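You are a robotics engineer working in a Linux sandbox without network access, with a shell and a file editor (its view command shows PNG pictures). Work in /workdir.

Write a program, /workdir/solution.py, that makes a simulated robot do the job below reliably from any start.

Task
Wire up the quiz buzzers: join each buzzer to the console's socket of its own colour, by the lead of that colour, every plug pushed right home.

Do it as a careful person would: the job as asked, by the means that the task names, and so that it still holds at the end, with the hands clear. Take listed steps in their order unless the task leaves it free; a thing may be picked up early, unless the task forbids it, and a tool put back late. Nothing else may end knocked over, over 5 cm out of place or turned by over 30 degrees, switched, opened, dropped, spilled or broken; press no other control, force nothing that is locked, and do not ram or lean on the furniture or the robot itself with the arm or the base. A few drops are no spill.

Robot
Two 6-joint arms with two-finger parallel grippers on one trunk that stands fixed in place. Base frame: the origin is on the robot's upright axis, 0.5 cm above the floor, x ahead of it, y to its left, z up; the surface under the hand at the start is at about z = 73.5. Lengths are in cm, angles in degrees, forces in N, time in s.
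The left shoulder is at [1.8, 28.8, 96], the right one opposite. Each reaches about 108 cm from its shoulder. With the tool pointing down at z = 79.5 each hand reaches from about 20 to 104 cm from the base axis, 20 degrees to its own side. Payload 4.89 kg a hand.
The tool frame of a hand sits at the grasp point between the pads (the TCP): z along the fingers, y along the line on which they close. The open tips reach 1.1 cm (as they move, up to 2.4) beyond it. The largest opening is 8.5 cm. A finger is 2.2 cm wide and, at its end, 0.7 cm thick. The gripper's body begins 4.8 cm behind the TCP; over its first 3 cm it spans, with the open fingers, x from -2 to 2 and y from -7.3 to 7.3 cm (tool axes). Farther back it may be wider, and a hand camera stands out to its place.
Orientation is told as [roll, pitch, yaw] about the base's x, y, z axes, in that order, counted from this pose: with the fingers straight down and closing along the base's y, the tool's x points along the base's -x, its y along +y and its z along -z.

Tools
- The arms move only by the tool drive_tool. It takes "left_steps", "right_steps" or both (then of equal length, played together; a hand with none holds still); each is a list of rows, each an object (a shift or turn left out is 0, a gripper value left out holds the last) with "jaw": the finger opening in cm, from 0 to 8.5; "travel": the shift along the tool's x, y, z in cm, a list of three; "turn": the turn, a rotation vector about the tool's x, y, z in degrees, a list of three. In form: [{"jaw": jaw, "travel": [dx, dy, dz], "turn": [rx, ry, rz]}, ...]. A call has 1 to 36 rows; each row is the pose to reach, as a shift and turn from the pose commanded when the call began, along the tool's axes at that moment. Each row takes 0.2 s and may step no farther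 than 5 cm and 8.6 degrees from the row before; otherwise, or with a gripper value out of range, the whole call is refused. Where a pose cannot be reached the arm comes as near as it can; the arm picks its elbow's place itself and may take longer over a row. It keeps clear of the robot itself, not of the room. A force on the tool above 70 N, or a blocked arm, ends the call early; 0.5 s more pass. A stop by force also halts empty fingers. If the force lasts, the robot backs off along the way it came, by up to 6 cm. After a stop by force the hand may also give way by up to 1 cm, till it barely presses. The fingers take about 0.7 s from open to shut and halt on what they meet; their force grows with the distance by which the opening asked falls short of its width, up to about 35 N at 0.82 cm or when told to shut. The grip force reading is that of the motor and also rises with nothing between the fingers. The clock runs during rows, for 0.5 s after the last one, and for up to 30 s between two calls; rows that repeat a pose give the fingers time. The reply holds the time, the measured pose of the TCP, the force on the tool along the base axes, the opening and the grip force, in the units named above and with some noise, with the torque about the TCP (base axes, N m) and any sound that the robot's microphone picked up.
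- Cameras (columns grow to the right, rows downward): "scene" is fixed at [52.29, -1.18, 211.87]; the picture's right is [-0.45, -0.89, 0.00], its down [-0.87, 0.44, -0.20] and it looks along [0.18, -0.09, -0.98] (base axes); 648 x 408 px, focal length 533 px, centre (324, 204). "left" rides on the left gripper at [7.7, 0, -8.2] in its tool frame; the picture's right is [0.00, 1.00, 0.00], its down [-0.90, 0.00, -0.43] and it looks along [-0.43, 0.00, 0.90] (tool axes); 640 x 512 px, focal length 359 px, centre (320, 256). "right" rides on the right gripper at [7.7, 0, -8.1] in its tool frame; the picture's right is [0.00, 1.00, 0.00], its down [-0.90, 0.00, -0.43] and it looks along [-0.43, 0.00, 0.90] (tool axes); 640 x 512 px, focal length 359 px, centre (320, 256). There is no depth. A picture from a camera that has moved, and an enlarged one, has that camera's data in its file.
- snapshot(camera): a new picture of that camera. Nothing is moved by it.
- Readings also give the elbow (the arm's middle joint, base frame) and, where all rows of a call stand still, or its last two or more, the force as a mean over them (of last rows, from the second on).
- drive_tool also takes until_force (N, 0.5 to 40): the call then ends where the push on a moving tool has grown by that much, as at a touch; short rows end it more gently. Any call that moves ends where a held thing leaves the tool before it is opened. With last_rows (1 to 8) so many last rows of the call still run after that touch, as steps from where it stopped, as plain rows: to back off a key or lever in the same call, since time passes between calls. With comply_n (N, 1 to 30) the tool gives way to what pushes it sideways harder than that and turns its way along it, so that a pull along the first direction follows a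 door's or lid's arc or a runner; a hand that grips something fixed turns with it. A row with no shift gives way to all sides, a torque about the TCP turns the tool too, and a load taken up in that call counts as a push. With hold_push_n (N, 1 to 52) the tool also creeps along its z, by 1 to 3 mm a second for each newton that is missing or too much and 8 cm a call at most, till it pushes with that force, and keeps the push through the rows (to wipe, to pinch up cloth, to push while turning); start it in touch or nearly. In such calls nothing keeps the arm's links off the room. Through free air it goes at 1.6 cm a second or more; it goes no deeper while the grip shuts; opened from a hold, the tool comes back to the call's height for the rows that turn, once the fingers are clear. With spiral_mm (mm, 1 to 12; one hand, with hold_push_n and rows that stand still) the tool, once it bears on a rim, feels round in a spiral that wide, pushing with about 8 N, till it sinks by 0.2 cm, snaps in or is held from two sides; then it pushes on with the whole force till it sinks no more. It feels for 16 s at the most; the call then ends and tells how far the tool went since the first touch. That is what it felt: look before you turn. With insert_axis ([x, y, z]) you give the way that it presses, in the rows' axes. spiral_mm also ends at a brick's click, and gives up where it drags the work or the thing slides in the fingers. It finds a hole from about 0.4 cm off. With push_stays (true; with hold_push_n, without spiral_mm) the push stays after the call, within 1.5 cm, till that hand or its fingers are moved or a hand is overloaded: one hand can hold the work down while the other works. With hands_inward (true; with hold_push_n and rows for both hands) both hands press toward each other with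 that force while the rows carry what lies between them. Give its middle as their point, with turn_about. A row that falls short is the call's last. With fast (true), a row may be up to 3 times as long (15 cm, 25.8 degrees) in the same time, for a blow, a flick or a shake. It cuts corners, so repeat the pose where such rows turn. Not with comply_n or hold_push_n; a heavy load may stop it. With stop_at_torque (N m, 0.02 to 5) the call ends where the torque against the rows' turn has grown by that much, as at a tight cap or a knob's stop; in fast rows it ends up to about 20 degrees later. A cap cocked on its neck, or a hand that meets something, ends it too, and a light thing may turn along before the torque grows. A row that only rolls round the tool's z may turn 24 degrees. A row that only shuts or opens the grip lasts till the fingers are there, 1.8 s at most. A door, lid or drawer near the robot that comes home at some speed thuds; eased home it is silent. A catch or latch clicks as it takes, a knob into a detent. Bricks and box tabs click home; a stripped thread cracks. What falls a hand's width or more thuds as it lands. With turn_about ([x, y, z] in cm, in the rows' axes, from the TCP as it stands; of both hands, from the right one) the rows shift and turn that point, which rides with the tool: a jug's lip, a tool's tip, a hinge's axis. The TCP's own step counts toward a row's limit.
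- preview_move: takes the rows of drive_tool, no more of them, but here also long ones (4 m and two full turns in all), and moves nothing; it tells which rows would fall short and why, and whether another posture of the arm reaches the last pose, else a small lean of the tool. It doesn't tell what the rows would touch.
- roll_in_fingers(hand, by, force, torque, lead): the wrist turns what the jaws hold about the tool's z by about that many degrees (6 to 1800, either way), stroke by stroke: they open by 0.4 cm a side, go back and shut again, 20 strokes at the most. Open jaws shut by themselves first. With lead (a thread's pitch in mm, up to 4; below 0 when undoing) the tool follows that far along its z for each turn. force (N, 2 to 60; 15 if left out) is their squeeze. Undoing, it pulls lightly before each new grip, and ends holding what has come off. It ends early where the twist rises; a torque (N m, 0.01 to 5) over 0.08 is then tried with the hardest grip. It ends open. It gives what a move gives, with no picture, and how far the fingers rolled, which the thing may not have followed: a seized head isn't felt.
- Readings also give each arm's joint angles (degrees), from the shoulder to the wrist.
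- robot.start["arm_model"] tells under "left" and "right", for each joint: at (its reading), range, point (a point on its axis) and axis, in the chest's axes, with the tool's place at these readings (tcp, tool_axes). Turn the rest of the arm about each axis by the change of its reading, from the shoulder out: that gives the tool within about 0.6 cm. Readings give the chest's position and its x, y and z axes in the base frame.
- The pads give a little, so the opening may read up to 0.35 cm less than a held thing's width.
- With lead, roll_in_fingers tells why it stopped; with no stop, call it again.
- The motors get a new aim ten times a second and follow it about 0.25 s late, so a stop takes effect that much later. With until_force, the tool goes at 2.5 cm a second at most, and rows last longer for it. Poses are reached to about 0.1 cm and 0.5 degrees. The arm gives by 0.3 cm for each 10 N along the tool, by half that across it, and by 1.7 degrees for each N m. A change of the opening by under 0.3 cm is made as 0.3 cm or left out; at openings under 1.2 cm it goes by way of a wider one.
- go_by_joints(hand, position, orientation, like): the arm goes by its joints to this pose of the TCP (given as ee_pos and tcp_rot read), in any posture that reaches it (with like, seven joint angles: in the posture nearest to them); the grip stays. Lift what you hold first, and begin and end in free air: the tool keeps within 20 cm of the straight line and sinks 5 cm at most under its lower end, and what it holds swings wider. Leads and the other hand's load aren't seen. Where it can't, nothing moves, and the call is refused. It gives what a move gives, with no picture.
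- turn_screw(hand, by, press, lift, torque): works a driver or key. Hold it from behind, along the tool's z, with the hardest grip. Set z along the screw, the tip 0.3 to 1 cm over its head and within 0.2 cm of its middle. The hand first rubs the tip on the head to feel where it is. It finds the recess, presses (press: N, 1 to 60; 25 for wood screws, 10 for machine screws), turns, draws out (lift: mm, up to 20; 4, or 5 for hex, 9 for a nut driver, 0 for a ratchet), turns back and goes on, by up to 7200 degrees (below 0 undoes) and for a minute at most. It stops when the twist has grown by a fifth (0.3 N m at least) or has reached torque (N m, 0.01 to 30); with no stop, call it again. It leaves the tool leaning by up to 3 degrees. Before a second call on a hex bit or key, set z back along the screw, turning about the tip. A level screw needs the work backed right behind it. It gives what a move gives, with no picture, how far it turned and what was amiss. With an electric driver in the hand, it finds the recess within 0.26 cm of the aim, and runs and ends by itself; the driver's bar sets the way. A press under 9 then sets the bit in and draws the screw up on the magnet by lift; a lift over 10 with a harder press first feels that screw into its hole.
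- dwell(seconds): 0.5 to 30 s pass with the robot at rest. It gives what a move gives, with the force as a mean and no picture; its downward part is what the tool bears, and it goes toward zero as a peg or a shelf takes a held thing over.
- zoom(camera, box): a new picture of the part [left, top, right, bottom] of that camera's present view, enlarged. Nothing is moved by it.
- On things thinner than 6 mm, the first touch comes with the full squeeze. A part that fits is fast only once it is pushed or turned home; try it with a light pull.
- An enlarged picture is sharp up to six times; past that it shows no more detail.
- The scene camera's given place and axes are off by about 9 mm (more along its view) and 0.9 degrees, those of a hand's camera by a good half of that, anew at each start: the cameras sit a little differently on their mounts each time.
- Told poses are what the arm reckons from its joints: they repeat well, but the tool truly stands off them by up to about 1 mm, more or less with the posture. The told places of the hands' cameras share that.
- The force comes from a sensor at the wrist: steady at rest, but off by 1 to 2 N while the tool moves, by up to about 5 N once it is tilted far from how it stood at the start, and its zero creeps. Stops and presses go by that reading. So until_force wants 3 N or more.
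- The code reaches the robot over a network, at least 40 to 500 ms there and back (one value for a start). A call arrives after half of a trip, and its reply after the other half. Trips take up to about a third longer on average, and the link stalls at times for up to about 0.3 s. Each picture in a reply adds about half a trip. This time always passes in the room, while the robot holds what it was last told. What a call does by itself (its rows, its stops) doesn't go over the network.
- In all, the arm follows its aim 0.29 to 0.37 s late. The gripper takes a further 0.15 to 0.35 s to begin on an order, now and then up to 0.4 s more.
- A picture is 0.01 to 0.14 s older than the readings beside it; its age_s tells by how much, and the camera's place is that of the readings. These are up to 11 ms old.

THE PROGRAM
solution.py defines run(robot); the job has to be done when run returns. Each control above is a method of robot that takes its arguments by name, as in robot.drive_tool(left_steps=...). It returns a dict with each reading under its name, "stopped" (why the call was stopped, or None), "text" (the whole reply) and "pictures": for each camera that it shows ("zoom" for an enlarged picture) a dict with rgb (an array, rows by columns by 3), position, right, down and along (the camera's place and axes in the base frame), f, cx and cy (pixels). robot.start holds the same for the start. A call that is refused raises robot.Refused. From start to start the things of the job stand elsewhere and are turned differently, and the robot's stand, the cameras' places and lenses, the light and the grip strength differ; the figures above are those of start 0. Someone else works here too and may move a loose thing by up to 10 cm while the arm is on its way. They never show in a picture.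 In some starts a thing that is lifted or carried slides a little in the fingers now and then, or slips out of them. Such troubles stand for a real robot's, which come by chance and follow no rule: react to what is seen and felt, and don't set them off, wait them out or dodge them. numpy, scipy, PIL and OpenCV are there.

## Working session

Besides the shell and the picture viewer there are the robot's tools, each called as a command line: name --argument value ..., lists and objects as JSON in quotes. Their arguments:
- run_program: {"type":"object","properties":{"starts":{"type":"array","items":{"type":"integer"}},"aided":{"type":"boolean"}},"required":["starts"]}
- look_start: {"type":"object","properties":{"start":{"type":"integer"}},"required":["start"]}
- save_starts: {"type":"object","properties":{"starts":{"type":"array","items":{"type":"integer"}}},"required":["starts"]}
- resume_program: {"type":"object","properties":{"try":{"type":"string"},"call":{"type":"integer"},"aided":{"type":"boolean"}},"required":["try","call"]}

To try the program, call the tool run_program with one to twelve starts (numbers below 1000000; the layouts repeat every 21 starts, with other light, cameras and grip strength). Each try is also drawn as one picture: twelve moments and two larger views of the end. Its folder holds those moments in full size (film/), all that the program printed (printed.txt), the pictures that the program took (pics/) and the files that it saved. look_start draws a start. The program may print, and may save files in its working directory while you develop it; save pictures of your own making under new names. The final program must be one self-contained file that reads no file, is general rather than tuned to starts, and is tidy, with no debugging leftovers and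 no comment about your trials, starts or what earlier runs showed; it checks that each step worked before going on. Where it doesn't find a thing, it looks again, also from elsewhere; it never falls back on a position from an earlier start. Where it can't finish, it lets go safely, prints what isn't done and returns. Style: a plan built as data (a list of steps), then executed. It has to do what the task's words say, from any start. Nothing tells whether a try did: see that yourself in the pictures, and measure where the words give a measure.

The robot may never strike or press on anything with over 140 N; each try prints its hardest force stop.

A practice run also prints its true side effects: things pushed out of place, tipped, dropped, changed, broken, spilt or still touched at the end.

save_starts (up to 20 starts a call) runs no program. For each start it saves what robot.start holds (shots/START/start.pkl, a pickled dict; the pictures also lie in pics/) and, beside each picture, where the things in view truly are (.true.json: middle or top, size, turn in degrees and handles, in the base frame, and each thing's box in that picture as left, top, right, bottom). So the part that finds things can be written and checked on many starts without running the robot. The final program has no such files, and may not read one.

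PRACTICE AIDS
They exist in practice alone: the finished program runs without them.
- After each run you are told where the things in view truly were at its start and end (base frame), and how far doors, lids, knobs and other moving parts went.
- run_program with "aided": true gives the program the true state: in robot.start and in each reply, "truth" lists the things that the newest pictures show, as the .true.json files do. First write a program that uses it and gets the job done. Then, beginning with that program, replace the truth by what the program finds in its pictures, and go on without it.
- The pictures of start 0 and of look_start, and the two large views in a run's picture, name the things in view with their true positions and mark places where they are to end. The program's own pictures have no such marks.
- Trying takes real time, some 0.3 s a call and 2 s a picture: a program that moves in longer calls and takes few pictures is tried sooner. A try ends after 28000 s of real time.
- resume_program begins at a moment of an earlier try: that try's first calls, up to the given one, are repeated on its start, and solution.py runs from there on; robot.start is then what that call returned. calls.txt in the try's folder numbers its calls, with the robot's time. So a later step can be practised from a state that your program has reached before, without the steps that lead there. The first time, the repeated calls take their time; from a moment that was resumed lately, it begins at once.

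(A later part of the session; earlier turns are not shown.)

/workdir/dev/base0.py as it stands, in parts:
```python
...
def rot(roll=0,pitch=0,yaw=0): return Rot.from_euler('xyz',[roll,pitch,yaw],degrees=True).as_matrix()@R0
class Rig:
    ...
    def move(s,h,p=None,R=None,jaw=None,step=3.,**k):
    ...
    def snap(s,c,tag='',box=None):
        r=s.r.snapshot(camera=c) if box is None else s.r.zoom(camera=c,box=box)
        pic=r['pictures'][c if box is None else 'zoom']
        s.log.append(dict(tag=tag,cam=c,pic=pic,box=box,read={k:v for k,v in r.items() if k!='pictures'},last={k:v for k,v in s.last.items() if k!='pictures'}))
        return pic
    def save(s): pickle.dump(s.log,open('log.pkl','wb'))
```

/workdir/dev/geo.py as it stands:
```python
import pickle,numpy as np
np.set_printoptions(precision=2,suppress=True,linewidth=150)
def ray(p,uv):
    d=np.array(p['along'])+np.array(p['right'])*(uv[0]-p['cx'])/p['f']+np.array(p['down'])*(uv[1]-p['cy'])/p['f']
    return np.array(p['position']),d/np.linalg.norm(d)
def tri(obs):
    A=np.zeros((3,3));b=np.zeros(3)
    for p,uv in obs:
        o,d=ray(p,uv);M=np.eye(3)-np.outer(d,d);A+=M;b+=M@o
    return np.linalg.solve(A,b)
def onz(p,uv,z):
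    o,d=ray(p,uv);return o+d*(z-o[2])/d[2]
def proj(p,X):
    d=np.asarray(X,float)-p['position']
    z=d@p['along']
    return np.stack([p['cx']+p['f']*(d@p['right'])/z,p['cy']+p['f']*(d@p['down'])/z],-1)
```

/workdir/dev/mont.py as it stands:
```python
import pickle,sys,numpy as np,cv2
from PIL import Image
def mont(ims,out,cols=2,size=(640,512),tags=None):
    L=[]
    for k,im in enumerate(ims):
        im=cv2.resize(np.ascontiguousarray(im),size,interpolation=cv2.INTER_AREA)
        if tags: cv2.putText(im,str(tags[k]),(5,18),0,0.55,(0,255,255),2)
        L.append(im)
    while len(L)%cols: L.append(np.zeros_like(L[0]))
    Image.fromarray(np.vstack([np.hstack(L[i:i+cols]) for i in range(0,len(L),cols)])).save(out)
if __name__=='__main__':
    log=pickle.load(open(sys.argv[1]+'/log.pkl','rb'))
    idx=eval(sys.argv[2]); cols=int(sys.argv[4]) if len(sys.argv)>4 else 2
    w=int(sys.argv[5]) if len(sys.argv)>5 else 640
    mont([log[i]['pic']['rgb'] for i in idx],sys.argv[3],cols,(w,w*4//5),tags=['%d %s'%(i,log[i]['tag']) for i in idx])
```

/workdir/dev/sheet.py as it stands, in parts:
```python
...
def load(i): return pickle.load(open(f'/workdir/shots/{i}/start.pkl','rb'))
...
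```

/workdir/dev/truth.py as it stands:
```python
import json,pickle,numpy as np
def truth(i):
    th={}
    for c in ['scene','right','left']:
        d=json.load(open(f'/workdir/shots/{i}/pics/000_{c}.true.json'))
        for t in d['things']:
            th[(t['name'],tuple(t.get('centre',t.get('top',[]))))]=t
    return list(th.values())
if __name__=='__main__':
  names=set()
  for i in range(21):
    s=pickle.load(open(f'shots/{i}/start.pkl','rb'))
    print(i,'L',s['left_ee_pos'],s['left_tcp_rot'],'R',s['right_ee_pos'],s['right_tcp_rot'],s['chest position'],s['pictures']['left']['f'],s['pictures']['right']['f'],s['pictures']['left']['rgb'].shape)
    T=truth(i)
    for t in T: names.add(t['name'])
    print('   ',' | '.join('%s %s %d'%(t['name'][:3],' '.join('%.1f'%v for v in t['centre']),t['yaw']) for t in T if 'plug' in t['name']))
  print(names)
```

View /workdir/out/a.png

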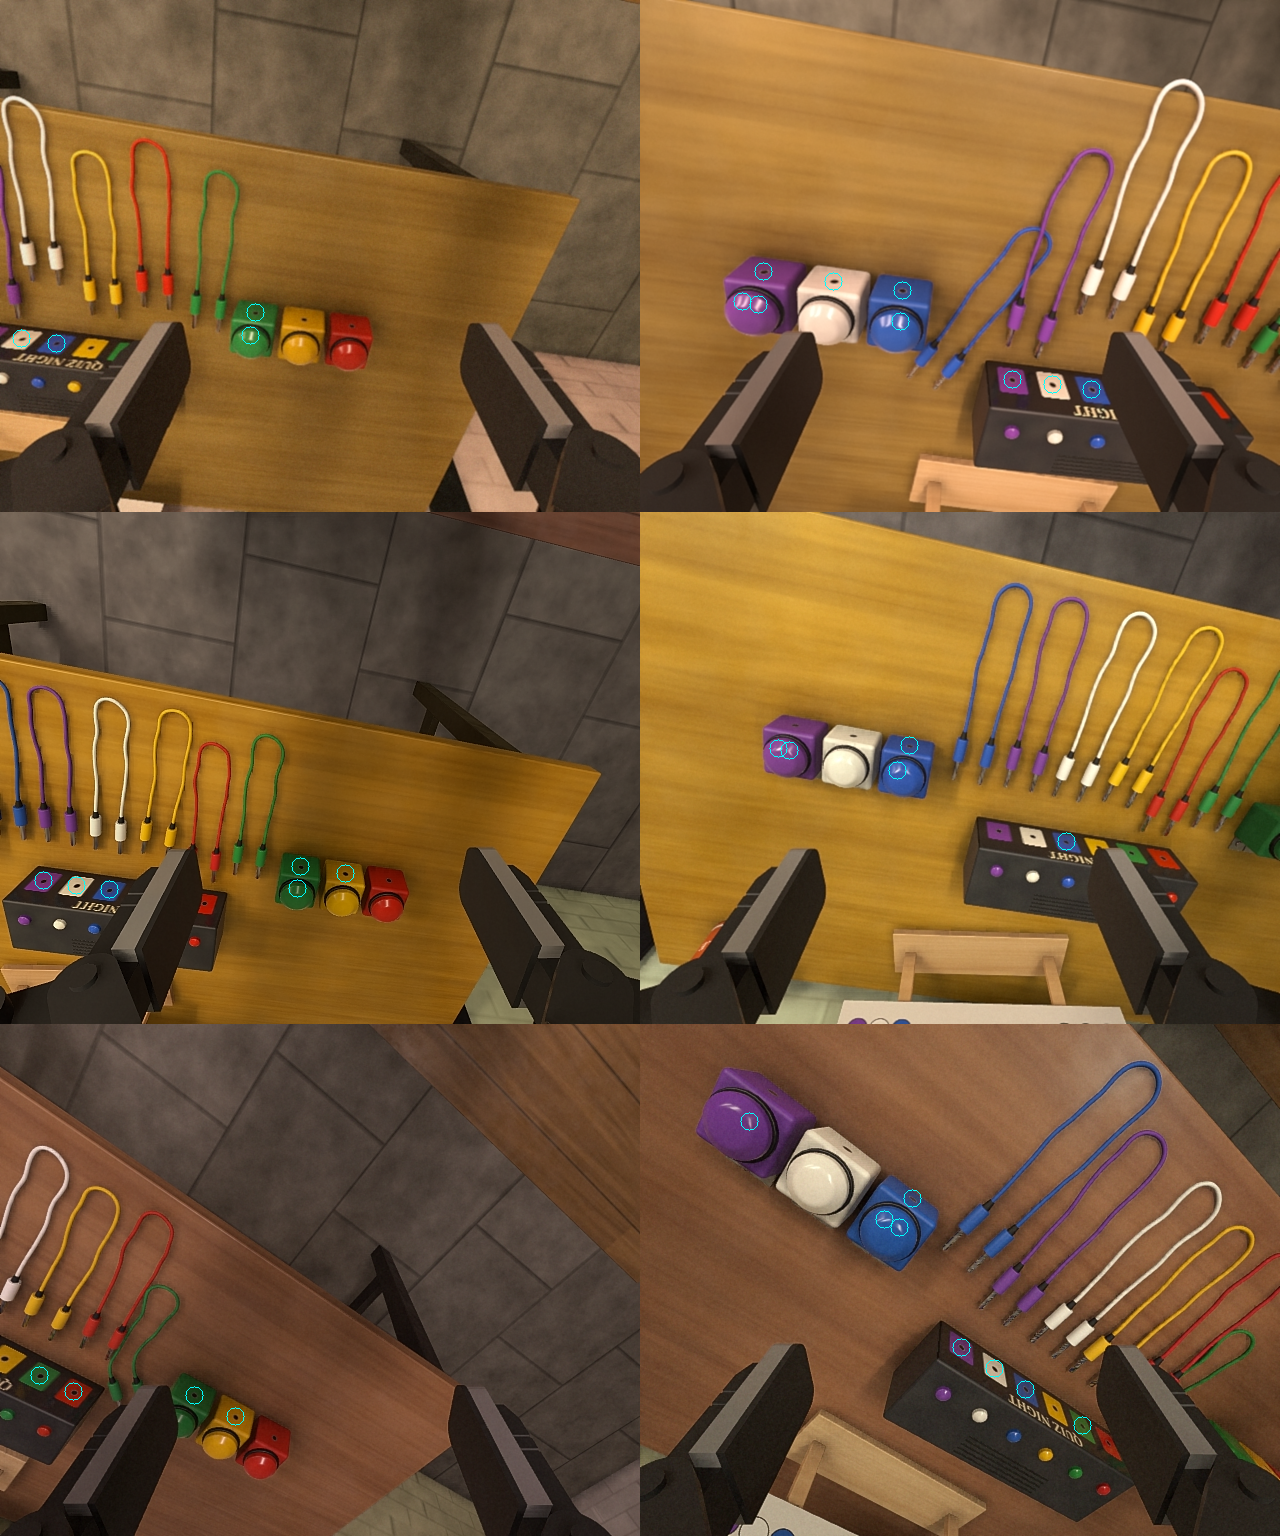

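```bash
cd /workdir/dev; cat > vis0.py <<'E'
import numpy as np, cv2, itertools
COLOURS=('red','yellow','green','blue','white','purple')
def colour_name(rgb):
    h,s,v=cv2.cvtColor(np.float32([[rgb]])/255,cv2.COLOR_RGB2HSV)[0,0]
    h=(h+22)%360-22
    if v<0.14: return None
    if s<0.4 and v>0.42 and not 190<h<330: return 'white'
    if s<0.22: return 'white' if v>0.42 else None
    for name,lo,hi,smin in (('red',-22,22,.6),('yellow',26,66,.6),('green',85,175,.33),('blue',195,252,.33),('purple',256,330,.3)):
        if lo<=h<hi and s>smin: return name
def find_sockets(rgb,reach=15):
    out=[]
    img=cv2.GaussianBlur(rgb.astype(np.float32),(0,0),0.6)
    for k in range(3):
        ch=img[...,k]
        closed=cv2.morphologyEx(ch,cv2.MORPH_CLOSE,np.ones((reach,reach),np.uint8))
        for level in (0.55,0.75):
          dark=(ch<level*closed)&(closed-ch>10)
          n,lab,st,cen=cv2.connectedComponentsWithStats(dark.astype(np.uint8),connectivity=8)
          for i in range(1,n):
            x,y,w,h,a=st[i]
            if a<4 or a>1200 or a<0.4*w*h: continue
            g=3+int(0.4*np.sqrt(a))
            if x<g or y<g or x+w+g>ch.shape[1] or y+h+g>ch.shape[0]: continue
            sl=np.s_[y-g:y+h+g,x-g:x+w+g]
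            d=cv2.distanceTransform((lab[sl]!=i).astype(np.uint8),cv2.DIST_L2,3)
            ring=img[sl][(d>g/2)&(d<=g)]
            face=np.median(ring,0);c=colour_name(face)
            if c is None or k!={'green':1,'blue':2,'purple':2}.get(c,0): continue
            if np.percentile(np.abs(ring-face).max(1),90)>0.22*face.max(): continue
            if any(np.hypot(*(o[1]-cen[i]))<4 for o in out): continue
            out.append((c,cen[i],max(w,h)))
    return out
PITCH=4.8
def ray(p,uv):
    d=np.array(p['along'])+np.array(p['right'])*(uv[0]-p['cx'])/p['f']+np.array(p['down'])*(uv[1]-p['cy'])/p['f']
    return np.array(p['position']),d/np.linalg.norm(d)
def marks(p,z=77):
    out=[]
    for c,uv,w in find_sockets(p['rgb']):
        o,d=ray(p,uv)
        if d[2]>-0.2: continue
        t=(z-o[2])/d[2];size=w*t*(d@p['along'])/p['f']
        if 0.3<size<1.3: out.append((c,(o+d*t)[:2]))
    return out
ORDER=('purple','white','blue','yellow','green','red')
def find_console(M):
    best=None
    for (c1,p1),(c2,p2) in itertools.combinations(M,2):
        k=ORDER.index(c2)-ORDER.index(c1)
        if k==0 or abs(np.linalg.norm(p2-p1)-abs(k)*PITCH)>0.5+0.2*abs(k): continue
        u=(p2-p1)/np.linalg.norm(p2-p1)*np.sign(k)
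        mid=(p1+p2)/2-u*PITCH*((ORDER.index(c1)+ORDER.index(c2))/2-2.5)
        if u[1]<0.3: continue
        sc=sum(max([0]+[1-(np.linalg.norm(p-mid-u*PITCH*(j-2.5))/1.8)**2 for c,p in M if c==n]) for j,n in enumerate(ORDER))
        if best is None or sc>best[0]: best=(sc,mid,u)
    return best
E
cat > t1.py <<'E'
from geo import *
from vis0 import *
from truth import truth
import time
for i in range(61):
    S=pickle.load(open(f'../shots/{i}/start.pkl','rb'))['pictures']
    tz=[t for t in truth(i) if 'plug' in t['name']][0]['foot_top_z'][0]
    t=time.time()
    M=marks(S['left'],tz+3)+marks(S['right'],tz+3)
    b=find_console(M)
    if b is None: print(i,None);continue
    sc,mid,u=b;n=np.array([u[1],-u[0]])
    print(i,'%.1f'%sc,mid.round(0),'%.0f'%np.degrees(np.arctan2(n[1],n[0])),' '.join('%s(%.0f,%.0f)'%(c[0],(p-mid)@u,(p-mid)@n) for c,p in sorted(M,key=lambda m:m[1]@u) if abs((p-mid)@n)>2))
print(time.time()-t)
E
python3 t1.py
```

```text
0 3.7 [ 89. -15.] -18 p(-40,-6) w(-33,-7) b(-26,-8) p(-13,2) g(24,-12) y(31,-12) r(38,-13)
1 4.8 [87. 29.] 13 p(-41,-10) w(-34,-10) b(-27,-10) b(-25,-10) g(26,-10) y(32,-10)
2 5.5 [89. 18.] 5 w(-33,-10) b(-27,-10) b(-26,-10) g(26,-10)
3 3.9 [ 90. -11.] -7 p(-39,-11) w(-32,-11) b(-25,-11) y(-13,-5) w(6,-34) y(17,-6) y(33,-9) r(40,-9) w(54,-43) w(58,-43) w(61,-43) w(62,-43)
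4 6.0 [ 85. -30.] -15 p(-39,-10) b(-26,-10) y(-23,11) g(26,-10) g(26,-10) y(27,-13) y(32,-10) y(32,-10) r(39,-10)
5 4.7 [90. -4.] -4 p(-40,-7) w(-33,-8) b(-26,-9) r(7,-26) r(12,-2) g(25,-12) y(32,-13) r(37,-16) r(39,-13)
6 5.9 [ 88. -25.] -13 w(-33,-10) b(-26,-10) w(-19,-48) g(25,-10) g(26,-10) y(32,-10) r(39,-11)
7 5.0 [ 87. -16.] -11 p(-40,-10) w(-33,-10) b(-26,-10) y(-16,-7) y(-13,-7) g(25,-9) y(32,-9) r(39,-9)
8 4.0 [ 89. -19.] -5 p(-39,-10) w(-32,-10) b(-26,-10) g(27,-9) y(34,-9) r(41,-9)
9 5.3 [ 90. -22.] -12 p(-39,-10) b(-25,-10) y(-3,-5) y(0,-5) y(4,-5) w(4,-41) r(10,-27) w(15,-38) y(17,-11) g(25,-10) g(26,-9) y(27,21) y(31,-10) y(33,-9) r(40,-9)
10 5.8 [ 87. -15.] -5 w(-32,-10) b(-25,-10) w(9,-39) w(9,-39) r(16,-15) w(19,-47) w(26,-46) g(27,-9) w(31,-38) w(31,-39) w(31,-40) y(33,-9) r(40,-9) w(57,-38)
11 6.0 [ 76. -47.] -38 b(-26,-10) y(3,19) g(27,-9) y(34,-9) r(41,-9)
12 3.7 [94. 18.] 9 p(-39,-13) w(-32,-13) w(-26,-43) b(-26,-12) w(15,-33) g(27,-9) y(34,-8) r(41,-8)
13 3.0 [ 88. -20.] -11 w(-65,-24) p(-39,-10) w(-38,38) w(-32,-10) b(-26,-10) y(-1,22) g(25,-10) y(31,-10) r(38,-9)
14 6.0 [88.  7.] 5 p(-39,-10) w(-32,-10) b(-25,-10) b(-25,-10) w(-15,-39) w(-15,-36) y(-2,21) r(10,-27) w(12,-38) w(13,-34) g(25,-10) w(39,-39) w(39,-40)
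15 2.9 [ 89. -14.] -2 p(-38,-11) w(-31,-11) b(-24,-11) r(17,-27) g(26,-10) w(31,-39) y(33,-10) r(40,-10)
16 5.0 [ 90. -19.] -5 p(-39,-10) w(-32,-10) b(-26,-10) y(20,-5) g(26,-10) y(33,-10) r(39,-10)
17 3.9 [91. 13.] 2 w(-59,-44) w(-59,-43) p(-40,-11) w(-33,-10) w(-28,-40) b(-26,-10) w(-14,-24) w(-10,-19) w(16,-39) w(16,-40) w(16,-45) g(26,-10) y(33,-10) w(40,-38) w(40,-45) w(40,-46)
18 6.0 [ 89. -29.] -15 p(-39,-10) b(-26,-10) w(-15,-41) w(-10,-20) w(-9,-24) r(1,-59) w(3,5) w(22,-45) w(22,-42) w(22,-41) g(25,-10) y(32,-13) y(32,-10) y(34,-10) r(39,-10) r(41,-10)
19 5.9 [ 90. -11.] -9 p(-40,-9) b(-26,-9) r(9,-16) r(10,-14) r(13,-5) g(25,-11) g(25,-11) y(32,-11) r(39,-11)
20 5.9 [89. -1.] -0 p(-40,-10) w(-33,-10) b(-26,-10) w(14,-37) w(14,-40) y(16,-9) y(22,20) y(22,22) g(25,-11) y(32,-11) w(44,-48)
21 3.9 [ 88. -15.] -12 p(-39,-10) w(-32,-10) b(-26,-10) r(12,-12) g(26,-10) y(33,-10) r(39,-10)
22 4.5 [87. 28.] 10 p(-40,-9) w(-33,-9) b(-26,-9) y(-11,-11) y(-8,21) g(25,-11) y(32,-11) r(39,-12)
23 4.0 [91. 17.] 5 w(-32,-11) b(-26,-11) w(-24,-39) w(-14,-24) g(26,-10) y(33,-10) r(40,-10)
24 5.4 [ 91. -12.] -9 p(-39,-10) b(-26,-10) w(-23,-36) w(-16,-36) w(-9,-19) w(17,-50) w(25,-50) g(26,-10) g(26,-11) w(27,-47) y(33,-10) r(40,-10) w(42,-50) w(44,-50) w(45,-50)
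25 2.7 [ 85. -30.] -6 w(-57,-35) p(-36,-17) w(-29,-16) b(-23,-15) p(-11,-3) w(23,-34) w(25,-42) w(27,-45) g(27,-6) w(34,-44) y(34,-5) w(36,-32) w(36,-33) w(37,-35) w(37,-36) r(41,-4) w(54,-41) w(62,-40) w(63,-39)
26 3.9 [89. -3.] -3 w(-55,-31) w(-44,-48) w(-33,-8) y(-10,-6) g(25,-12) y(32,-12) r(39,-13)
27 5.0 [ 88. -24.] -12 w(-33,-10) b(-26,-10) y(3,-29) r(7,-29) g(25,-11) g(26,-10) y(31,-11) r(38,-11)
28 4.4 [ 88. -16.] -7 p(-39,-13) w(-32,-12) b(-25,-12) y(8,-29) r(8,-15) r(12,-25) r(13,-24) r(13,-22) w(13,-40) r(14,-11) y(20,-7) g(26,-6) g(26,-9) g(28,-8) y(30,-11) y(33,-9) r(40,-8)
29 3.0 [ 87. -17.] -6 p(-41,-9) w(-34,-9) b(-27,-9) r(3,-20) r(3,-9) r(4,-15) g(25,-10) y(31,-10) r(38,-10)
30 6.0 [ 90. -21.] -13 w(-41,-39) b(-25,-10) g(25,-10) y(32,-10) r(39,-10)
31 4.9 [ 88. -15.] -9 b(-26,-9) g(25,-11) y(32,-11) r(39,-11)
32 4.0 [ 75. -46.] -37 p(-42,-5) y(1,20) y(2,19) y(7,20) y(30,-12) y(32,-9) r(39,-9)
33 3.8 [94. 18.] 1 p(-41,-6) w(-34,-7) b(-27,-7) r(7,-27) r(12,-2) g(25,-14) y(29,-16) y(32,-14) r(38,-15)
34 3.9 [ 89. -21.] -13 w(-33,-9) b(-26,-9) w(-17,-12) g(26,-10) y(33,-11) r(39,-11)
35 4.2 [89.  7.] 8 w(-56,-42) p(-38,-13) w(-31,-12) w(-25,-37) b(-24,-12) y(1,21) r(8,-16) g(26,-8) y(33,-8) r(40,-8) r(41,-10)
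36 4.0 [ 88. -14.] -3 y(-47,24) p(-39,-10) w(-32,-10) b(-25,-10) y(-5,18) y(3,-7) g(26,-10) y(33,-10) r(40,-10)
37 4.4 [ 89. -19.] -8 w(-40,-35) w(-27,-36) b(-26,-9) y(-22,3) w(18,-51) w(19,-50) g(24,-12) g(26,-11) w(29,-50) w(31,-49) w(31,-48) w(31,-45) y(33,-11) r(40,-11) w(54,-52)
38 3.8 [91. 13.] 5 w(-32,-11) b(-25,-11) y(10,-12) w(11,-41) w(20,-40) w(22,-37) w(22,-40) g(26,-9) y(33,-9) r(40,-9)
39 3.0 [ 89. -28.] -14 p(-39,-10) w(-33,-10) b(-26,-10) w(-19,-40) w(-19,-37) w(-18,-41) w(-14,-17) w(5,-43) w(14,-43) w(16,-40) w(16,-40) g(25,-10) y(32,-10) r(39,-10)
40 5.8 [ 89. -12.] -6 p(-39,-10) w(-33,-10) r(9,-18) y(33,-10) r(40,-10)
41 3.9 [89. -2.] -1 p(-40,-10) w(-33,-10) b(-26,-10) g(26,-10) y(33,-11)
42 5.1 [ 89. -15.] -9 p(-39,-12) w(-32,-11) b(-25,-11) g(26,-9) y(32,-9) r(39,-8)
43 4.0 [87. 30.] 13 w(-43,-39) p(-39,-11) w(-33,-11) b(-26,-11) b(-26,-10) y(-8,19) w(19,-45) w(19,-58) g(26,-10) y(32,-10) r(39,-10)
44 4.0 [90. 18.] 5 w(-40,-47) p(-40,-9) w(-33,-9) b(-26,-9) y(12,24) w(14,-34) w(21,-34) g(25,-10) y(32,-10) r(37,-12) r(39,-10) r(42,-10)
45 4.0 [ 92. -11.] -9 p(-40,-10) w(-33,-10) b(-26,-10) y(4,25) r(7,-28) r(7,-20) r(11,-21) r(11,-26) g(26,-12) y(32,-12) r(39,-12) r(40,-14)
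46 4.9 [ 84. -30.] -14 p(-39,-10) w(-32,-10) b(-25,-10) b(-23,-6) y(14,-8) w(15,-40) w(15,-39) y(17,-6) y(21,-20) g(26,-10) y(33,-10) r(40,-10)
47 4.0 [90. -3.] 1 p(-39,-11) w(-32,-11) b(-26,-11) y(-1,19) w(17,-41) g(26,-10) y(33,-10) r(39,-12) r(40,-10)
48 3.7 [ 89. -25.] -18 p(-40,-7) w(-33,-8) b(-27,-8) w(-7,2) w(1,-38) r(4,-12) r(4,-11) r(7,-13) g(25,-12) y(32,-13) r(36,-16) r(39,-14)
49 3.0 [ 87. -16.] -11 p(-39,-10) w(-32,-10) b(-26,-10) y(-21,26) y(-14,19) y(-9,18) y(-7,18) y(1,-22) y(5,-26) y(9,-6) w(11,-39) y(13,-6) g(26,-10) y(31,-13) y(32,-10) y(38,-35) r(39,-10)
50 4.8 [ 88. -19.] -9 p(-39,-8) w(-33,-9) b(-26,-9) y(-7,-7) y(11,18) y(12,19) r(13,-28) r(13,-25) r(13,-24) r(13,-19) y(16,19) g(25,-11) g(25,-11) r(39,-12)
51 5.9 [ 91. -22.] -13 p(-40,-10) w(-33,-10) w(-27,-47) b(-26,-10) y(-6,-6) y(1,-6) y(5,-27) w(17,-44) g(26,-11) g(26,-10) y(33,-11) y(33,-10) r(39,-11) r(40,-10) y(48,-63)
52 6.0 [ 88. -15.] -7 p(-39,-10) w(-32,-10) b(-26,-10) w(-10,-23) w(-10,-19) y(10,-6) g(26,-10) y(33,-10) r(40,-10)
53 5.5 [ 76. -47.] -38 p(-39,-10) w(-32,-10) b(-26,-10) y(-14,18) y(-6,18) y(6,27) y(6,19) g(25,-10) r(38,-9)
54 6.0 [93. 18.] 6 p(-39,-12) w(-32,-12) b(-25,-10) b(-25,-12) p(-12,-2) g(7,-2) r(11,-2) g(25,-10)
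55 4.0 [ 89. -20.] -11 p(-40,-10) w(-33,-10) b(-26,-10) r(6,-22) r(6,-18) r(9,-10) g(26,-10) y(33,-10) r(39,-13) r(40,-10)
56 5.0 [89.  7.] 5 p(-39,-11) w(-32,-10) w(-28,-35) b(-25,-11) r(7,-18) r(9,-28) r(19,19) g(26,-10) y(32,-10) r(39,-10)
57 6.0 [ 89. -13.] -3 p(-39,-10) w(-32,-10) b(-26,-10) y(-3,19) y(12,36) y(17,-9) g(25,-11) y(32,-11) r(39,-11)
58 3.9 [ 90. -18.] -9 w(-33,-8) b(-26,-9) r(5,-26) g(25,-11) y(32,-11) r(39,-12)
59 5.5 [91. 13.] 5 w(-32,-11) b(-25,-11) y(-4,-8) w(11,-43) g(26,-8) y(33,-8) r(40,-8) w(53,-42)
60 3.0 [ 89. -29.] -14 p(-39,-10) w(-32,-10) b(-25,-10) y(-10,21) r(6,-18) w(13,-38) g(26,-10) y(33,-10) r(40,-10)
0.05747175216674805
```

```bash
cd /workdir; cat > dev/e2.py <<'E'
CAMP=np.array([7.7,0,-8.1]);CAMR=np.array([[0,1,0],[-0.903,0,-0.43],[-0.43,0,0.903]]).T
def run(robot):
    g=Rig(robot)
    S=robot.start['pictures']
    sc,mid,u=find_console(marks(S['left'])+marks(S['right']))
    yaw0=np.degrees(np.arctan2(-u[0],u[1]));W=Rot.from_euler('z',yaw0,degrees=True).as_matrix();O=np.r_[mid,74]
    w=lambda *p:O+W@np.array(p,float)
    def look(h,t,dist,yaw,pitch,row,roll=0,tag=''):
        R=rot(roll,pitch,yaw+yaw0);d=R@CAMR@np.array([0,(row-256)/359.4,1]);d/=np.linalg.norm(d)
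        p=w(*t)-d*dist-R@CAMP
        r=g.move(h,p,R,step=4);print(h,(W.T@(p-O)).round(1),np.round(r[h+'_ee_pos']-p,2),r['stopped'])
        g.snap(h,tag); g.log[-1]['W']=(O,yaw0)
    for h,s in (('left',1),('right',-1)): g.move(h,w(-36,s*40,28),rot(0,0,yaw0),step=4)
    for h,s in (('left',1),('right',-1)):
        look(h,(-10,s*32.5,3),24,25,-20,220)
        look(h,(-10,s*32.5,3),24,-25,-20,220)
        look(h,(-5,s*18,3),36,0,-25,150)
        look(h,(0,0,3),26,0,-20,230)
        look(h,(0,0,3),24,35,-10,250)
        look(h,(0,0,3),24,-35,-30,100)
        look(h,(0,0,3),20,0,-35,60)
        look(h,(0,0,3),20,0,-15,270,20)
        look(h,(0,0,3),18,0,-15,280,-15)
        look(h,(-14,0,0),30,0,0,150,tag='top')
        look(h,(-10,s*18,0),26,0,0,150,tag='top')
        g.move(h,w(-22,s*32,14),rot(0,0,yaw0),jaw=2.6,step=4)
        r=g.move(h,w(-22,s*32,5),rot(0,0,yaw0))
        g.snap(h,'low');g.log[-1]['W']=(O,yaw0)
        r=g.move(h,w(-22,s*32,0.5),rot(0,0,yaw0),step=0.2,until_force=3)
        print(r['stopped'],r[h+'_ee_pos'],r[h+'_force'],r[h+'_gripper_width'])
        r=robot.dwell(seconds=0.6);g.last=r;print(r[h+'_ee_pos'],r[h+'_force'])
        r=g.move(h,w(-22,s*32,6),rot(0,0,yaw0));print(r[h+'_ee_pos'],w(-22,s*32,6))
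        r=g.move(h,w(-22,s*32,8),rot(0,-45,yaw0),jaw=8.5)
        g.snap(h,'low');g.log[-1]['W']=(O,yaw0)
        g.move(h,w(-36,s*40,28),rot(0,0,yaw0),step=4)
    g.save()
E
cat dev/base0.py dev/vis0.py dev/e2.py > solution.py
```

```text
(no output)
```

run_program --starts '[0,7,20]'

```text
start 0: the program ran to its end; ended at 93 s after 64 calls; force stops 0; side effects: none; picture: runs/006_start0/film.png
truly, at the start (base frame, cm): red lead middle [69.7, -0.8, 73.8]; red jack plug middle [82.1, -0.7, 74.2], turned -98.0 degrees; red jack plug middle [81.6, -4.3, 74.2], turned -98.0 degrees; yellow lead middle [69.8, -7.4, 73.8]; yellow jack plug middle [82.1, -8.9, 74.2], turned -105.0 degrees; yellow jack plug middle [81.1, -12.3, 74.2], turned -105.0 degrees; green lead middle [73.3, 6.3, 73.8]; green jack plug middle [85.7, 5.5, 74.2], turned -102.0 degrees; green jack plug middle [85.0, 2.0, 74.2], turned -102.0 degrees; blue lead middle [74.7, -30.0, 73.9]; blue jack plug middle [86.8, -33.1, 74.2], turned -120.0 degrees; blue jack plug middle [85.0, -36.2, 74.2], turned -120.0 degrees; white lead middle [70.3, -15.0, 73.8]; white jack plug middle [82.7, -16.1, 74.2], turned -103.0 degrees; white jack plug middle [81.8, -19.6, 74.2], turned -103.0 degrees; purple lead middle [64.7, -27.1, 73.8]
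truly, at the end (base frame, cm): red lead middle [69.7, -0.8, 73.8]; red jack plug middle [82.1, -0.7, 74.2], turned -98.0 degrees; red jack plug middle [81.6, -4.3, 74.2], turned -98.0 degrees; yellow lead middle [69.8, -7.4, 73.8]; yellow jack plug middle [82.1, -8.9, 74.2], turned -105.0 degrees; yellow jack plug middle [81.1, -12.3, 74.2], turned -105.0 degrees; green lead middle [73.3, 6.3, 73.8]; green jack plug middle [85.7, 5.5, 74.2], turned -102.0 degrees; green jack plug middle [85.0, 2.0, 74.2], turned -102.0 degrees; blue lead middle [74.7, -30.0, 73.9]; blue jack plug middle [86.8, -33.1, 74.2], turned -120.0 degrees; blue jack plug middle [85.0, -36.2, 74.2], turned -120.0 degrees; white lead middle [70.3, -15.0, 73.8]; white jack plug middle [82.7, -16.1, 74.2], turned -103.0 degrees; white jack plug middle [81.8, -19.6, 74.2], turned -103.0 degrees; purple lead middle [64.7, -27.1, 73.8]
left [-14.8  30.2  16.5] [-0.02 -0.06  0.15] None
left [-14.8  34.8  16.5] [ 0.04  0.03 -0.08] None
left [-14.7  18.   28.7] [-0.06 -0.01 -0.02] None
left [-7.2  0.  17.5] [0.05 0.06 0.12] None
left [-3.8 -2.6 16.1] [-1.22  1.65  0.62] None
left [-1.6  1.1 20.2] [-0.05 -0.1   0.04] None
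left [ 0.4 -0.  17.8] [-0.    0.03  0.  ] None
left [-3.9 -3.3 11.3] [2.39 0.97 3.07] None
left [-3.   2.   9.8] [0.06 0.03 0.09] None
left [-11.    0.   21.5] [ 0.56  0.02 -1.06] None
left [-6.4 18.  17.6] [-0.12 -0.01 -0.06] None
stopped in row 19 (left hand): the force on the tool changed by as much as was asked; the commanded pose now lies on the row's line, as far along as the tool got [76.9, 21.8, 75.85] [0.2, -0.4, 0.8] 2.57
[76.9, 21.8, 75.85] [0.1, -0.4, -0.2]
[76.87, 21.78, 79.93] [76.90786774 21.77702407 80.        ]
right [-14.8 -34.8  16.5] [-0.04  0.01 -0.04] None
right [-14.8 -30.2  16.5] [ 0.06 -0.06  0.1 ] None
right [-14.7 -18.   28.7] [-0.05  0.11 -0.06] None
right [-7.2  0.  17.5] [-0.06  0.06  0.02] None
right [-3.8 -2.6 16.1] [ 0.04 -0.    0.08] None
right [-1.6  1.1 20.2] [-0.06  0.    0.04] None
right [ 0.4 -0.  17.8] [ 0.06 -0.02  0.  ] None
right [-3.9 -3.3 11.3] [0.04 0.02 0.  ] None
right [-3.   2.   9.8] [ 0.01 -0.03 -0.03] None
right [-11.    0.   21.5] [-0.05 -0.02 -0.03] None
right [ -6.4 -18.   17.6] [-0.01  0.17 -0.01] None
stopped in row 19 (right hand): the force on the tool changed by as much as was asked; the commanded pose now lies on the row's line, as far along as the tool got [57.9, -39.33, 75.89] [-0.2, -0.2, 0.6] 2.65
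[57.9, -39.33, 75.9] [-0.2, 0.1, -0.1]
[57.85, -39.34, 79.97] [ 57.88412786 -39.33023672  80.        ]

start 7: the program ran to its end; ended at 106 s after 64 calls; force stops 0; side effects: none; picture: runs/006_start7/film.png
truly, at the start (base frame, cm): red lead middle [71.8, -1.5, 73.6]; red jack plug middle [84.2, -2.3, 74.0], turned -102.0 degrees; red jack plug middle [83.4, -5.8, 74.0], turned -102.0 degrees; yellow lead middle [67.3, -6.5, 73.6]; yellow jack plug middle [79.5, -8.5, 74.0], turned -108.0 degrees; yellow jack plug middle [78.4, -12.0, 74.0], turned -108.0 degrees; green lead middle [71.1, 5.7, 73.6]; green jack plug middle [83.5, 4.8, 74.0], turned -103.0 degrees; green jack plug middle [82.7, 1.3, 74.0], turned -103.0 degrees; blue lead middle [63.3, -28.4, 73.6]; blue jack plug middle [75.7, -29.4, 74.0], turned -103.0 degrees; blue jack plug middle [74.9, -32.9, 74.0], turned -103.0 degrees; white lead middle [66.1, -14.3, 73.6]; white jack plug middle [78.4, -15.7, 74.0], turned -105.0 degrees; white jack plug middle [77.5, -19.1, 74.0], turned -105.0 degrees; purple lead middle [64.4, -21.7, 73.6]
truly, at the end (base frame, cm): red lead middle [71.8, -1.5, 73.6]; red jack plug middle [84.2, -2.3, 74.0], turned -102.0 degrees; red jack plug middle [83.4, -5.8, 74.0], turned -102.0 degrees; yellow lead middle [67.3, -6.5, 73.6]; yellow jack plug middle [79.5, -8.5, 74.0], turned -108.0 degrees; yellow jack plug middle [78.4, -12.0, 74.0], turned -108.0 degrees; green lead middle [71.1, 5.7, 73.6]; green jack plug middle [83.5, 4.8, 74.0], turned -103.0 degrees; green jack plug middle [82.7, 1.3, 74.0], turned -103.0 degrees; blue lead middle [63.3, -28.4, 73.6]; blue jack plug middle [75.7, -29.4, 74.0], turned -103.0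 degrees; blue jack plug middle [74.9, -32.9, 74.0], turned -103.0 degrees; white lead middle [66.1, -14.3, 73.6]; white jack plug middle [78.4, -15.7, 74.0], turned -105.0 degrees; white jack plug middle [77.5, -19.1, 74.0], turned -105.0 degrees; purple lead middle [64.4, -21.7, 73.6]
left [-14.8  30.2  16.5] [-0.08 -0.02 -0.04] None
left [-14.8  34.8  16.5] [0.05 0.07 0.  ] None
left [-14.7  18.   28.7] [ 0.   -0.   -0.03] None
left [-7.2 -0.  17.5] [0.15 0.06 0.12] None
left [-3.8 -2.6 16.1] [-1.38  1.5   0.62] None
left [-1.6  1.1 20.2] [ 0.03 -0.05  0.01] None
left [ 0.4 -0.  17.8] [-0.06 -0.03 -0.03] None
left [-3.9 -3.3 11.3] [2.33 1.22 3.11] None
left [-3.   2.   9.8] [-0.06  0.01  0.09] None
left [-11.   -0.   21.5] [-0.07  0.18 -0.05] None
left [-6.4 18.  17.6] [ 0.14 -0.08  0.05] None
stopped in row 19 (left hand): the force on the tool changed by as much as was asked; the commanded pose now lies on the row's line, as far along as the tool got [71.47, 19.67, 75.7] [-0.6, 0.0, 0.9] 2.61
[71.48, 19.66, 75.7] [-0.6, 0.0, 0.5]
[71.51, 19.74, 79.96] [71.47754967 19.68444087 80.        ]
right [-14.8 -34.8  16.5] [0.04 0.08 0.04] None
right [-14.8 -30.2  16.5] [-0.02 -0.08 -0.02] None
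right [-14.7 -18.   28.7] [-0.04  0.08  0.01] None
right [-7.2 -0.  17.5] [ 0.   -0.02  0.  ] None
right [-3.8 -2.6 16.1] [ 0.06 -0.08 -0.06] None
right [-1.6  1.1 20.2] [-0.02  0.05  0.12] None
right [ 0.4 -0.  17.8] [-0.09  0.02 -0.01] None
right [-3.9 -3.3 11.3] [-0.    0.04 -0.03] None
right [-3.   2.   9.8] [0.02 0.03 0.01] None
right [-11.   -0.   21.5] [ 0.05 -0.01  0.02] None
right [ -6.4 -18.   17.6] [-0.01 -0.1   0.06] None
stopped in row 19 (right hand): the force on the tool changed by as much as was asked; the commanded pose now lies on the row's line, as far along as the tool got [58.89, -43.07, 75.7] [-0.3, 0.4, 0.5] 2.61
[58.89, -43.07, 75.7] [-0.5, 0.1, 0.3]
[58.86, -43.07, 79.96] [ 58.89746608 -43.06698538  80.        ]

start 20: the program ran to its end; ended at 96 s after 64 calls; force stops 0; side effects: none; picture: runs/006_start20/film.png
truly, at the start (base frame, cm): red lead middle [67.5, 9.7, 74.5]; red jack plug middle [79.8, 10.6, 74.9], turned -94.0 degrees; red jack plug middle [79.6, 7.0, 74.9], turned -94.0 degrees; yellow lead middle [65.7, 1.4, 74.5]; yellow jack plug middle [78.0, 2.9, 74.9], turned -92.0 degrees; yellow jack plug middle [77.9, -0.7, 74.9], turned -92.0 degrees; green lead middle [67.2, 15.5, 74.5]; green jack plug middle [79.4, 17.8, 74.9], turned -87.0 degrees; green jack plug middle [79.6, 14.3, 74.9], turned -87.0 degrees; blue lead middle [69.0, -20.6, 74.5]; blue jack plug middle [81.1, -18.2, 75.0], turned -87.0 degrees; blue jack plug middle [81.3, -21.8, 74.9], turned -87.0 degrees; white lead middle [68.7, -5.5, 74.5]; white jack plug middle [81.0, -3.7, 74.9], turned -90.0 degrees; white jack plug middle [81.0, -7.3, 74.9], turned -90.0 degrees; purple lead middle [82.8, -21.2, 75.0]
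truly, at the end (base frame, cm): red lead middle [67.5, 9.7, 74.5]; red jack plug middle [79.8, 10.6, 74.9], turned -94.0 degrees; red jack plug middle [79.6, 7.0, 74.9], turned -94.0 degrees; yellow lead middle [65.7, 1.4, 74.5]; yellow jack plug middle [78.0, 2.9, 74.9], turned -92.0 degrees; yellow jack plug middle [77.9, -0.7, 74.9], turned -92.0 degrees; green lead middle [67.2, 15.5, 74.5]; green jack plug middle [79.4, 17.8, 74.9], turned -87.0 degrees; green jack plug middle [79.6, 14.3, 74.9], turned -87.0 degrees; blue lead middle [69.0, -20.6, 74.5]; blue jack plug middle [81.1, -18.2, 75.0], turned -87.0 degrees; blue jack plug middle [81.3, -21.8, 74.9], turned -87.0 degrees; white lead middle [68.7, -5.5, 74.5]; white jack plug middle [81.0, -3.7, 74.9], turned -90.0 degrees; white jack plug middle [81.0, -7.3, 74.9], turned -90.0 degrees; purple lead middle [82.8, -21.2, 75.0]
left [-14.8  30.2  16.5] [-0.02 -0.06  0.02] None
left [-14.8  34.8  16.5] [-0.02  0.03  0.02] None
left [-14.7  18.   28.7] [0.02 0.02 0.04] None
left [-7.2  0.  17.5] [-0.02 -0.03 -0.07] None
left [-3.8 -2.6 16.1] [-0.07  0.    0.08] None
left [-1.6  1.1 20.2] [0.06 0.05 0.  ] None
left [ 0.4  0.  17.8] [-0.01 -0.02  0.02] None
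left [-3.9 -3.3 11.3] [ 0.05 -0.01  0.  ] None
left [-3.   2.   9.8] [-0.   -0.04 -0.11] None
left [-11.    0.   21.5] [-0.03 -0.01  0.04] None
left [-6.4 18.  17.6] [-0.01  0.01 -0.08] None
stopped in row 15 (left hand): the force on the tool changed by as much as was asked; the commanded pose now lies on the row's line, as far along as the tool got [67.39, 30.79, 76.62] [0.2, 0.3, 0.7] 2.64
[67.39, 30.78, 76.62] [0.2, 0.3, 0.4]
[67.33, 30.76, 79.97] [67.36175926 30.75587475 80.        ]
right [-14.8 -34.8  16.5] [0.02 0.05 0.08] None
right [-14.8 -30.2  16.5] [ 0.02 -0.   -0.04] None
right [-14.7 -18.   28.7] [-0.02 -0.04  0.03] None
right [-7.2  0.  17.5] [ 0.03 -0.07 -0.01] None
right [-3.8 -2.6 16.1] [-0.01  0.02 -0.02] None
right [-1.6  1.1 20.2] [ 0.02  0.04 -0.01] None
right [ 0.4  0.  17.8] [ 0.01 -0.05  0.03] None
right [-3.9 -3.3 11.3] [-0.03 -0.    0.03] None
right [-3.   2.   9.8] [ 0.01  0.01 -0.07] None
right [-11.    0.   21.5] [-0.02 -0.05 -0.03] None
right [ -6.4 -18.   17.6] [ 0.01 -0.02 -0.04] None
stopped in row 15 (right hand): the force on the tool changed by as much as was asked; the commanded pose now lies on the row's line, as far along as the tool got [67.27, -33.22, 76.61] [0.4, -0.3, 1.2] 2.64
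[67.27, -33.22, 76.61] [0.6, -0.2, 0.5]
[67.27, -33.23, 79.97] [ 67.27385074 -33.24406488  80.        ]
```

```bash
cd /workdir/dev; cat > ba1.py <<'E'
from geo import *
from vis0 import *
from scipy.optimize import least_squares
from scipy.spatial.transform import Rotation as Rot
import sys
np.set_printoptions(precision=3)
SOCK=[(c,np.array([0,(j-2.5)*4.8,3.])) for j,c in enumerate(ORDER)]+[(c,np.array([-10,y,3.])) for c,y in zip(('purple','white','blue','green','yellow','red'),(-39.2,-32.4,-25.6,25.6,32.4,39.2))]
def refine(p,c,X,W):
    k={'green':1,'blue':2,'purple':2}.get(c,0)
    g=np.arange(-.7,.701,.02);a,b=np.meshgrid(g,g);r=np.hypot(a,b)
    for it in range(4):
        P=X+a[...,None]*W[:,1]+b[...,None]*W[:,2]
        uv=proj(p,P).astype(np.float32)
        pa=cv2.remap(p['rgb'][...,k].astype(np.float32),uv[...,0],uv[...,1],cv2.INTER_LINEAR)
        face=np.median(pa[(r>.55)&(r<.7)]);hole=np.median(pa[r<.18])
        w=np.clip(((face-pa)/(face-hole)-0.25)/0.5,0,1)*(r<.55)
        X=X+((w*a).sum()*W[:,1]+(w*b).sum()*W[:,2])/w.sum()
    return proj(p,X),np.sqrt(w.sum()*.0004/np.pi)
def getobs(L):
    obs=[]
    for i,l in enumerate(L):
        O,y=l['W'];W=Rot.from_euler('z',y,degrees=True).as_matrix();p=l['pic']
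        for c,uv,w in find_sockets(p['rgb'],21):
            X=onz(p,uv,77)
            for j,(n,q) in enumerate(SOCK):
                if n==c and np.linalg.norm((O+W@q-X)[:2])<(2.5 if j<6 else 5):
                    uv2,rad=refine(p,c,X,W)
                    if np.isfinite(rad) and 0.22<rad<0.45: obs.append((i,j,uv2,rad))
    return obs
if __name__=='__main__':
 for run,tz in (('006_start0',73.5),('006_start7',73.3),('006_start20',74.2)):
  LL=pickle.load(open(f'../runs/{run}/log.pkl','rb'))
  for h in ('left','right'):
    L=[l for l in LL if l['cam']==h];obs=getobs(L)
    O,y=L[0]['W'];W=Rot.from_euler('z',y,degrees=True).as_matrix()
    X0=np.array([O+W@q for _,q in SOCK])
    C=np.array([np.stack([L[i]['pic'][k] for k in('right','down','along')],1) for i,*_ in obs]);P=np.array([L[i]['pic']['position'] for i,*_ in obs]);J=np.array([o[1] for o in obs]);UV=np.array([o[2] for o in obs])
    for mode in ([0,0,0,0],[1,0,0,0],[1,1,0,0],[1,1,1,1]):
        def res(x):
            X=X0+x[10:].reshape(-1,3);e=x[6:10]*mode
            q=(np.einsum('nij,ni->nj',C,X[J]-P)-x[:3])@Rot.from_rotvec(x[3:6],degrees=True).as_matrix()
            n=q[:,:2]/q[:,2:];n=n*(1+e[1]*(n**2).sum(1,keepdims=True))
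            return np.r_[(n*359.4*(1+e[0])+[319.5,255.5]+e[2:4]-UV).ravel(),x*0.01]
        r=least_squares(res,np.zeros(46),loss='soft_l1',f_scale=0.5);r=least_squares(res,r.x,loss='cauchy',f_scale=0.5);e=np.linalg.norm(r.fun[:-46].reshape(-1,2),axis=1)
        print(run,h,len(obs),'med %.2f p90 %.2f'%(np.median(e),np.percentile(e,90)),r.x[:10])
    X=X0+r.x[10:].reshape(-1,3);u=X[5]-X[0];u[2]=0;u/=np.linalg.norm(u);o=X[:6].mean(0);o[2]=tz
    print(((X-o)@np.array([[u[1],-u[0],0],u,[0,0,1]]).T).T.round(2),np.bincount(J),np.median([o[3] for o in obs]),o,np.degrees(np.arctan2(-u[0],u[1])))
E
python3 ba1.py; cd ..; python3 dev/mont.py runs/006_start7 "[0,2,6,9,21,22]" out/a.png
```

```text
006_start0 left 68 med 0.16 p90 0.30 [-0.066 -0.655  0.37   0.01   0.149  0.1    0.     0.    -0.    -0.   ]
006_start0 left 68 med 0.15 p90 0.31 [-0.071 -0.655  0.39   0.007  0.16   0.1   -0.001  0.    -0.    -0.   ]
006_start0 left 68 med 0.15 p90 0.30 [-0.069 -0.653  0.388  0.01   0.159  0.1   -0.001  0.001 -0.     0.   ]
006_start0 left 68 med 0.14 p90 0.28 [-0.072 -0.664  0.398  0.108  0.103  0.104 -0.001  0.001 -0.354 -0.766]
[[  0.     0.    -0.    -0.    -0.     0.   -13.8  -13.2   -8.98 -10.01 -10.02 -10.02]
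 [-11.99  -7.19  -2.4    2.4    7.19  11.99 -38.06 -31.28 -23.15  25.58  32.38  39.18]
 [  3.16   3.16   3.16   3.15   3.15   3.14   3.5    3.5    3.6    3.15   3.15   3.14]] [ 8  9 10 10  9  8  0  0  1  4  5  4] 0.35742667 [ 88.746 -15.498  73.5  ] -12.218402403241605
006_start0 right 66 med 0.13 p90 0.28 [-0.111  0.537  0.806 -0.084 -0.087  0.677  0.     0.     0.     0.   ]
006_start0 right 66 med 0.13 p90 0.29 [-0.11   0.537  0.811 -0.085 -0.09   0.677 -0.    -0.     0.    -0.   ]
006_start0 right 66 med 0.13 p90 0.27 [-0.109  0.536  0.813 -0.087 -0.092  0.676 -0.    -0.     0.    -0.   ]
006_start0 right 66 med 0.13 p90 0.25 [-0.111  0.528  0.825  0.004 -0.09   0.672 -0.001  0.    -0.052 -0.664]
[[  0.     0.    -0.    -0.     0.     0.   -10.   -10.   -10.    -8.45  -7.48  -6.87]
 [-12.01  -7.21  -2.41   2.4    7.21  12.02 -39.21 -32.42 -25.62  25.03  33.12  39.9 ]
 [  3.19   3.18   3.18   3.17   3.16   3.15   3.21   3.2    3.19   2.23   3.5    3.5 ]] [10  9  9  9  7  6  4  5  6  1] 0.34235865 [ 88.861 -15.364  73.5  ] -12.094602954453583
006_start7 left 73 med 0.19 p90 0.43 [-0.589 -0.212  0.085  0.188  0.627  0.17  -0.     0.    -0.    -0.   ]
006_start7 left 73 med 0.18 p90 0.44 [-0.596 -0.209  0.109  0.19   0.641  0.17  -0.001  0.    -0.     0.   ]
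006_start7 left 73 med 0.18 p90 0.44 [-0.595 -0.208  0.108  0.19   0.639  0.171 -0.001  0.     0.     0.   ]
006_start7 left 73 med 0.17 p90 0.42 [-0.606 -0.201  0.091  0.158  0.59   0.171 -0.001  0.    -0.469  0.294]
[[  0.    -0.    -0.     0.    -0.01   0.   -10.27 -10.3  -10.32 -10.01 -10.01  -9.99]
 [-12.    -7.19  -2.4    2.4    7.19  12.   -39.46 -32.66 -25.86  25.58  32.39  39.19]
 [  3.24   3.24   3.24   3.24   3.24   3.23   3.7    3.7    3.7    3.23   3.23   3.2 ]] [ 9  9 10 11 10  9  0  0  0  5  6  4] 0.3489296 [ 87.208 -15.881  73.3  ] -11.541741769983883
006_start7 right 71 med 0.15 p90 0.28 [ 0.21  -0.302  0.182 -0.345 -0.041  0.057  0.     0.    -0.    -0.   ]
006_start7 right 71 med 0.14 p90 0.27 [ 0.201 -0.306  0.151 -0.347 -0.019  0.057  0.002  0.    -0.     0.   ]
006_start7 right 71 med 0.14 p90 0.27 [ 0.2   -0.305  0.15  -0.347 -0.018  0.057  0.001  0.    -0.     0.   ]
006_start7 right 71 med 0.14 p90 0.27 [ 0.193 -0.307  0.154 -0.348 -0.051  0.057  0.001 -0.    -0.298 -0.019]
[[ -0.01   0.    -0.     0.     0.    -0.01 -10.08 -10.05 -10.04 -10.34 -10.33 -10.32]
 [-11.98  -7.18  -2.38   2.41   7.19  11.95 -39.13 -32.33 -25.55  25.2   32.    38.8 ]
 [  3.23   3.23   3.26   3.27   3.29   3.31   3.23   3.22   3.24   3.7    3.7    3.7 ]] [10 10 10 10  9  8  4  5  5] 0.33972105 [ 87.208 -15.681  73.3  ] -11.252351301453771
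006_start20 left 65 med 0.13 p90 0.35 [-0.074  0.905  0.453  0.204 -0.27   0.005 -0.     0.    -0.    -0.   ]
006_start20 left 65 med 0.13 p90 0.31 [-0.076  0.907  0.463  0.204 -0.264  0.006 -0.001  0.    -0.    -0.   ]
006_start20 left 65 med 0.14 p90 0.28 [-0.077  0.905  0.465  0.203 -0.262  0.005 -0.    -0.     0.     0.   ]
006_start20 left 65 med 0.12 p90 0.23 [-0.084  0.916  0.445  0.105 -0.256 -0.008  0.    -0.001 -0.09   0.837]
[[ -0.     0.     0.     0.    -0.    -0.    -8.93  -8.97  -9.   -10.   -10.   -10.  ]
 [-12.    -7.2   -2.4    2.4    7.2   12.   -38.54 -31.74 -24.94  25.61  32.41  39.2 ]
 [  3.27   3.27   3.27   3.27   3.28   3.28   2.8    2.8    2.8    3.28   3.28   3.29]] [ 8  9 10  9  8  9  0  0  0  4  4  4] 0.33972272 [88.466 -1.987 74.2  ] -0.4104695984063561
006_start20 right 64 med 0.20 p90 0.59 [ 0.276 -0.427  0.752  0.016 -0.198  0.238 -0.    -0.     0.     0.   ]
006_start20 right 64 med 0.20 p90 0.59 [ 0.273 -0.427  0.741  0.016 -0.19   0.239  0.001  0.     0.     0.   ]
006_start20 right 64 med 0.20 p90 0.59 [ 0.273 -0.427  0.741  0.016 -0.19   0.239  0.001  0.     0.    -0.   ]
006_start20 right 64 med 0.20 p90 0.55 [ 0.266 -0.43   0.75   0.037 -0.232  0.236  0.    -0.    -0.382 -0.195]
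[[  0.     0.01  -0.    -0.    -0.01   0.   -10.    -9.96 -10.02  -9.29  -9.33  -9.36]
 [-12.    -7.2   -2.4    2.4    7.2   12.   -39.21 -32.43 -25.63  26.17  32.97  39.77]
 [  3.23   3.22   3.22   3.22   3.22   3.21   3.25   3.19   3.28   2.8    2.8    2.8 ]] [ 8  9 10 10  9  7  3  4  4] 0.3751648 [88.455 -1.899 74.2  ] -0.4029548484249683
```

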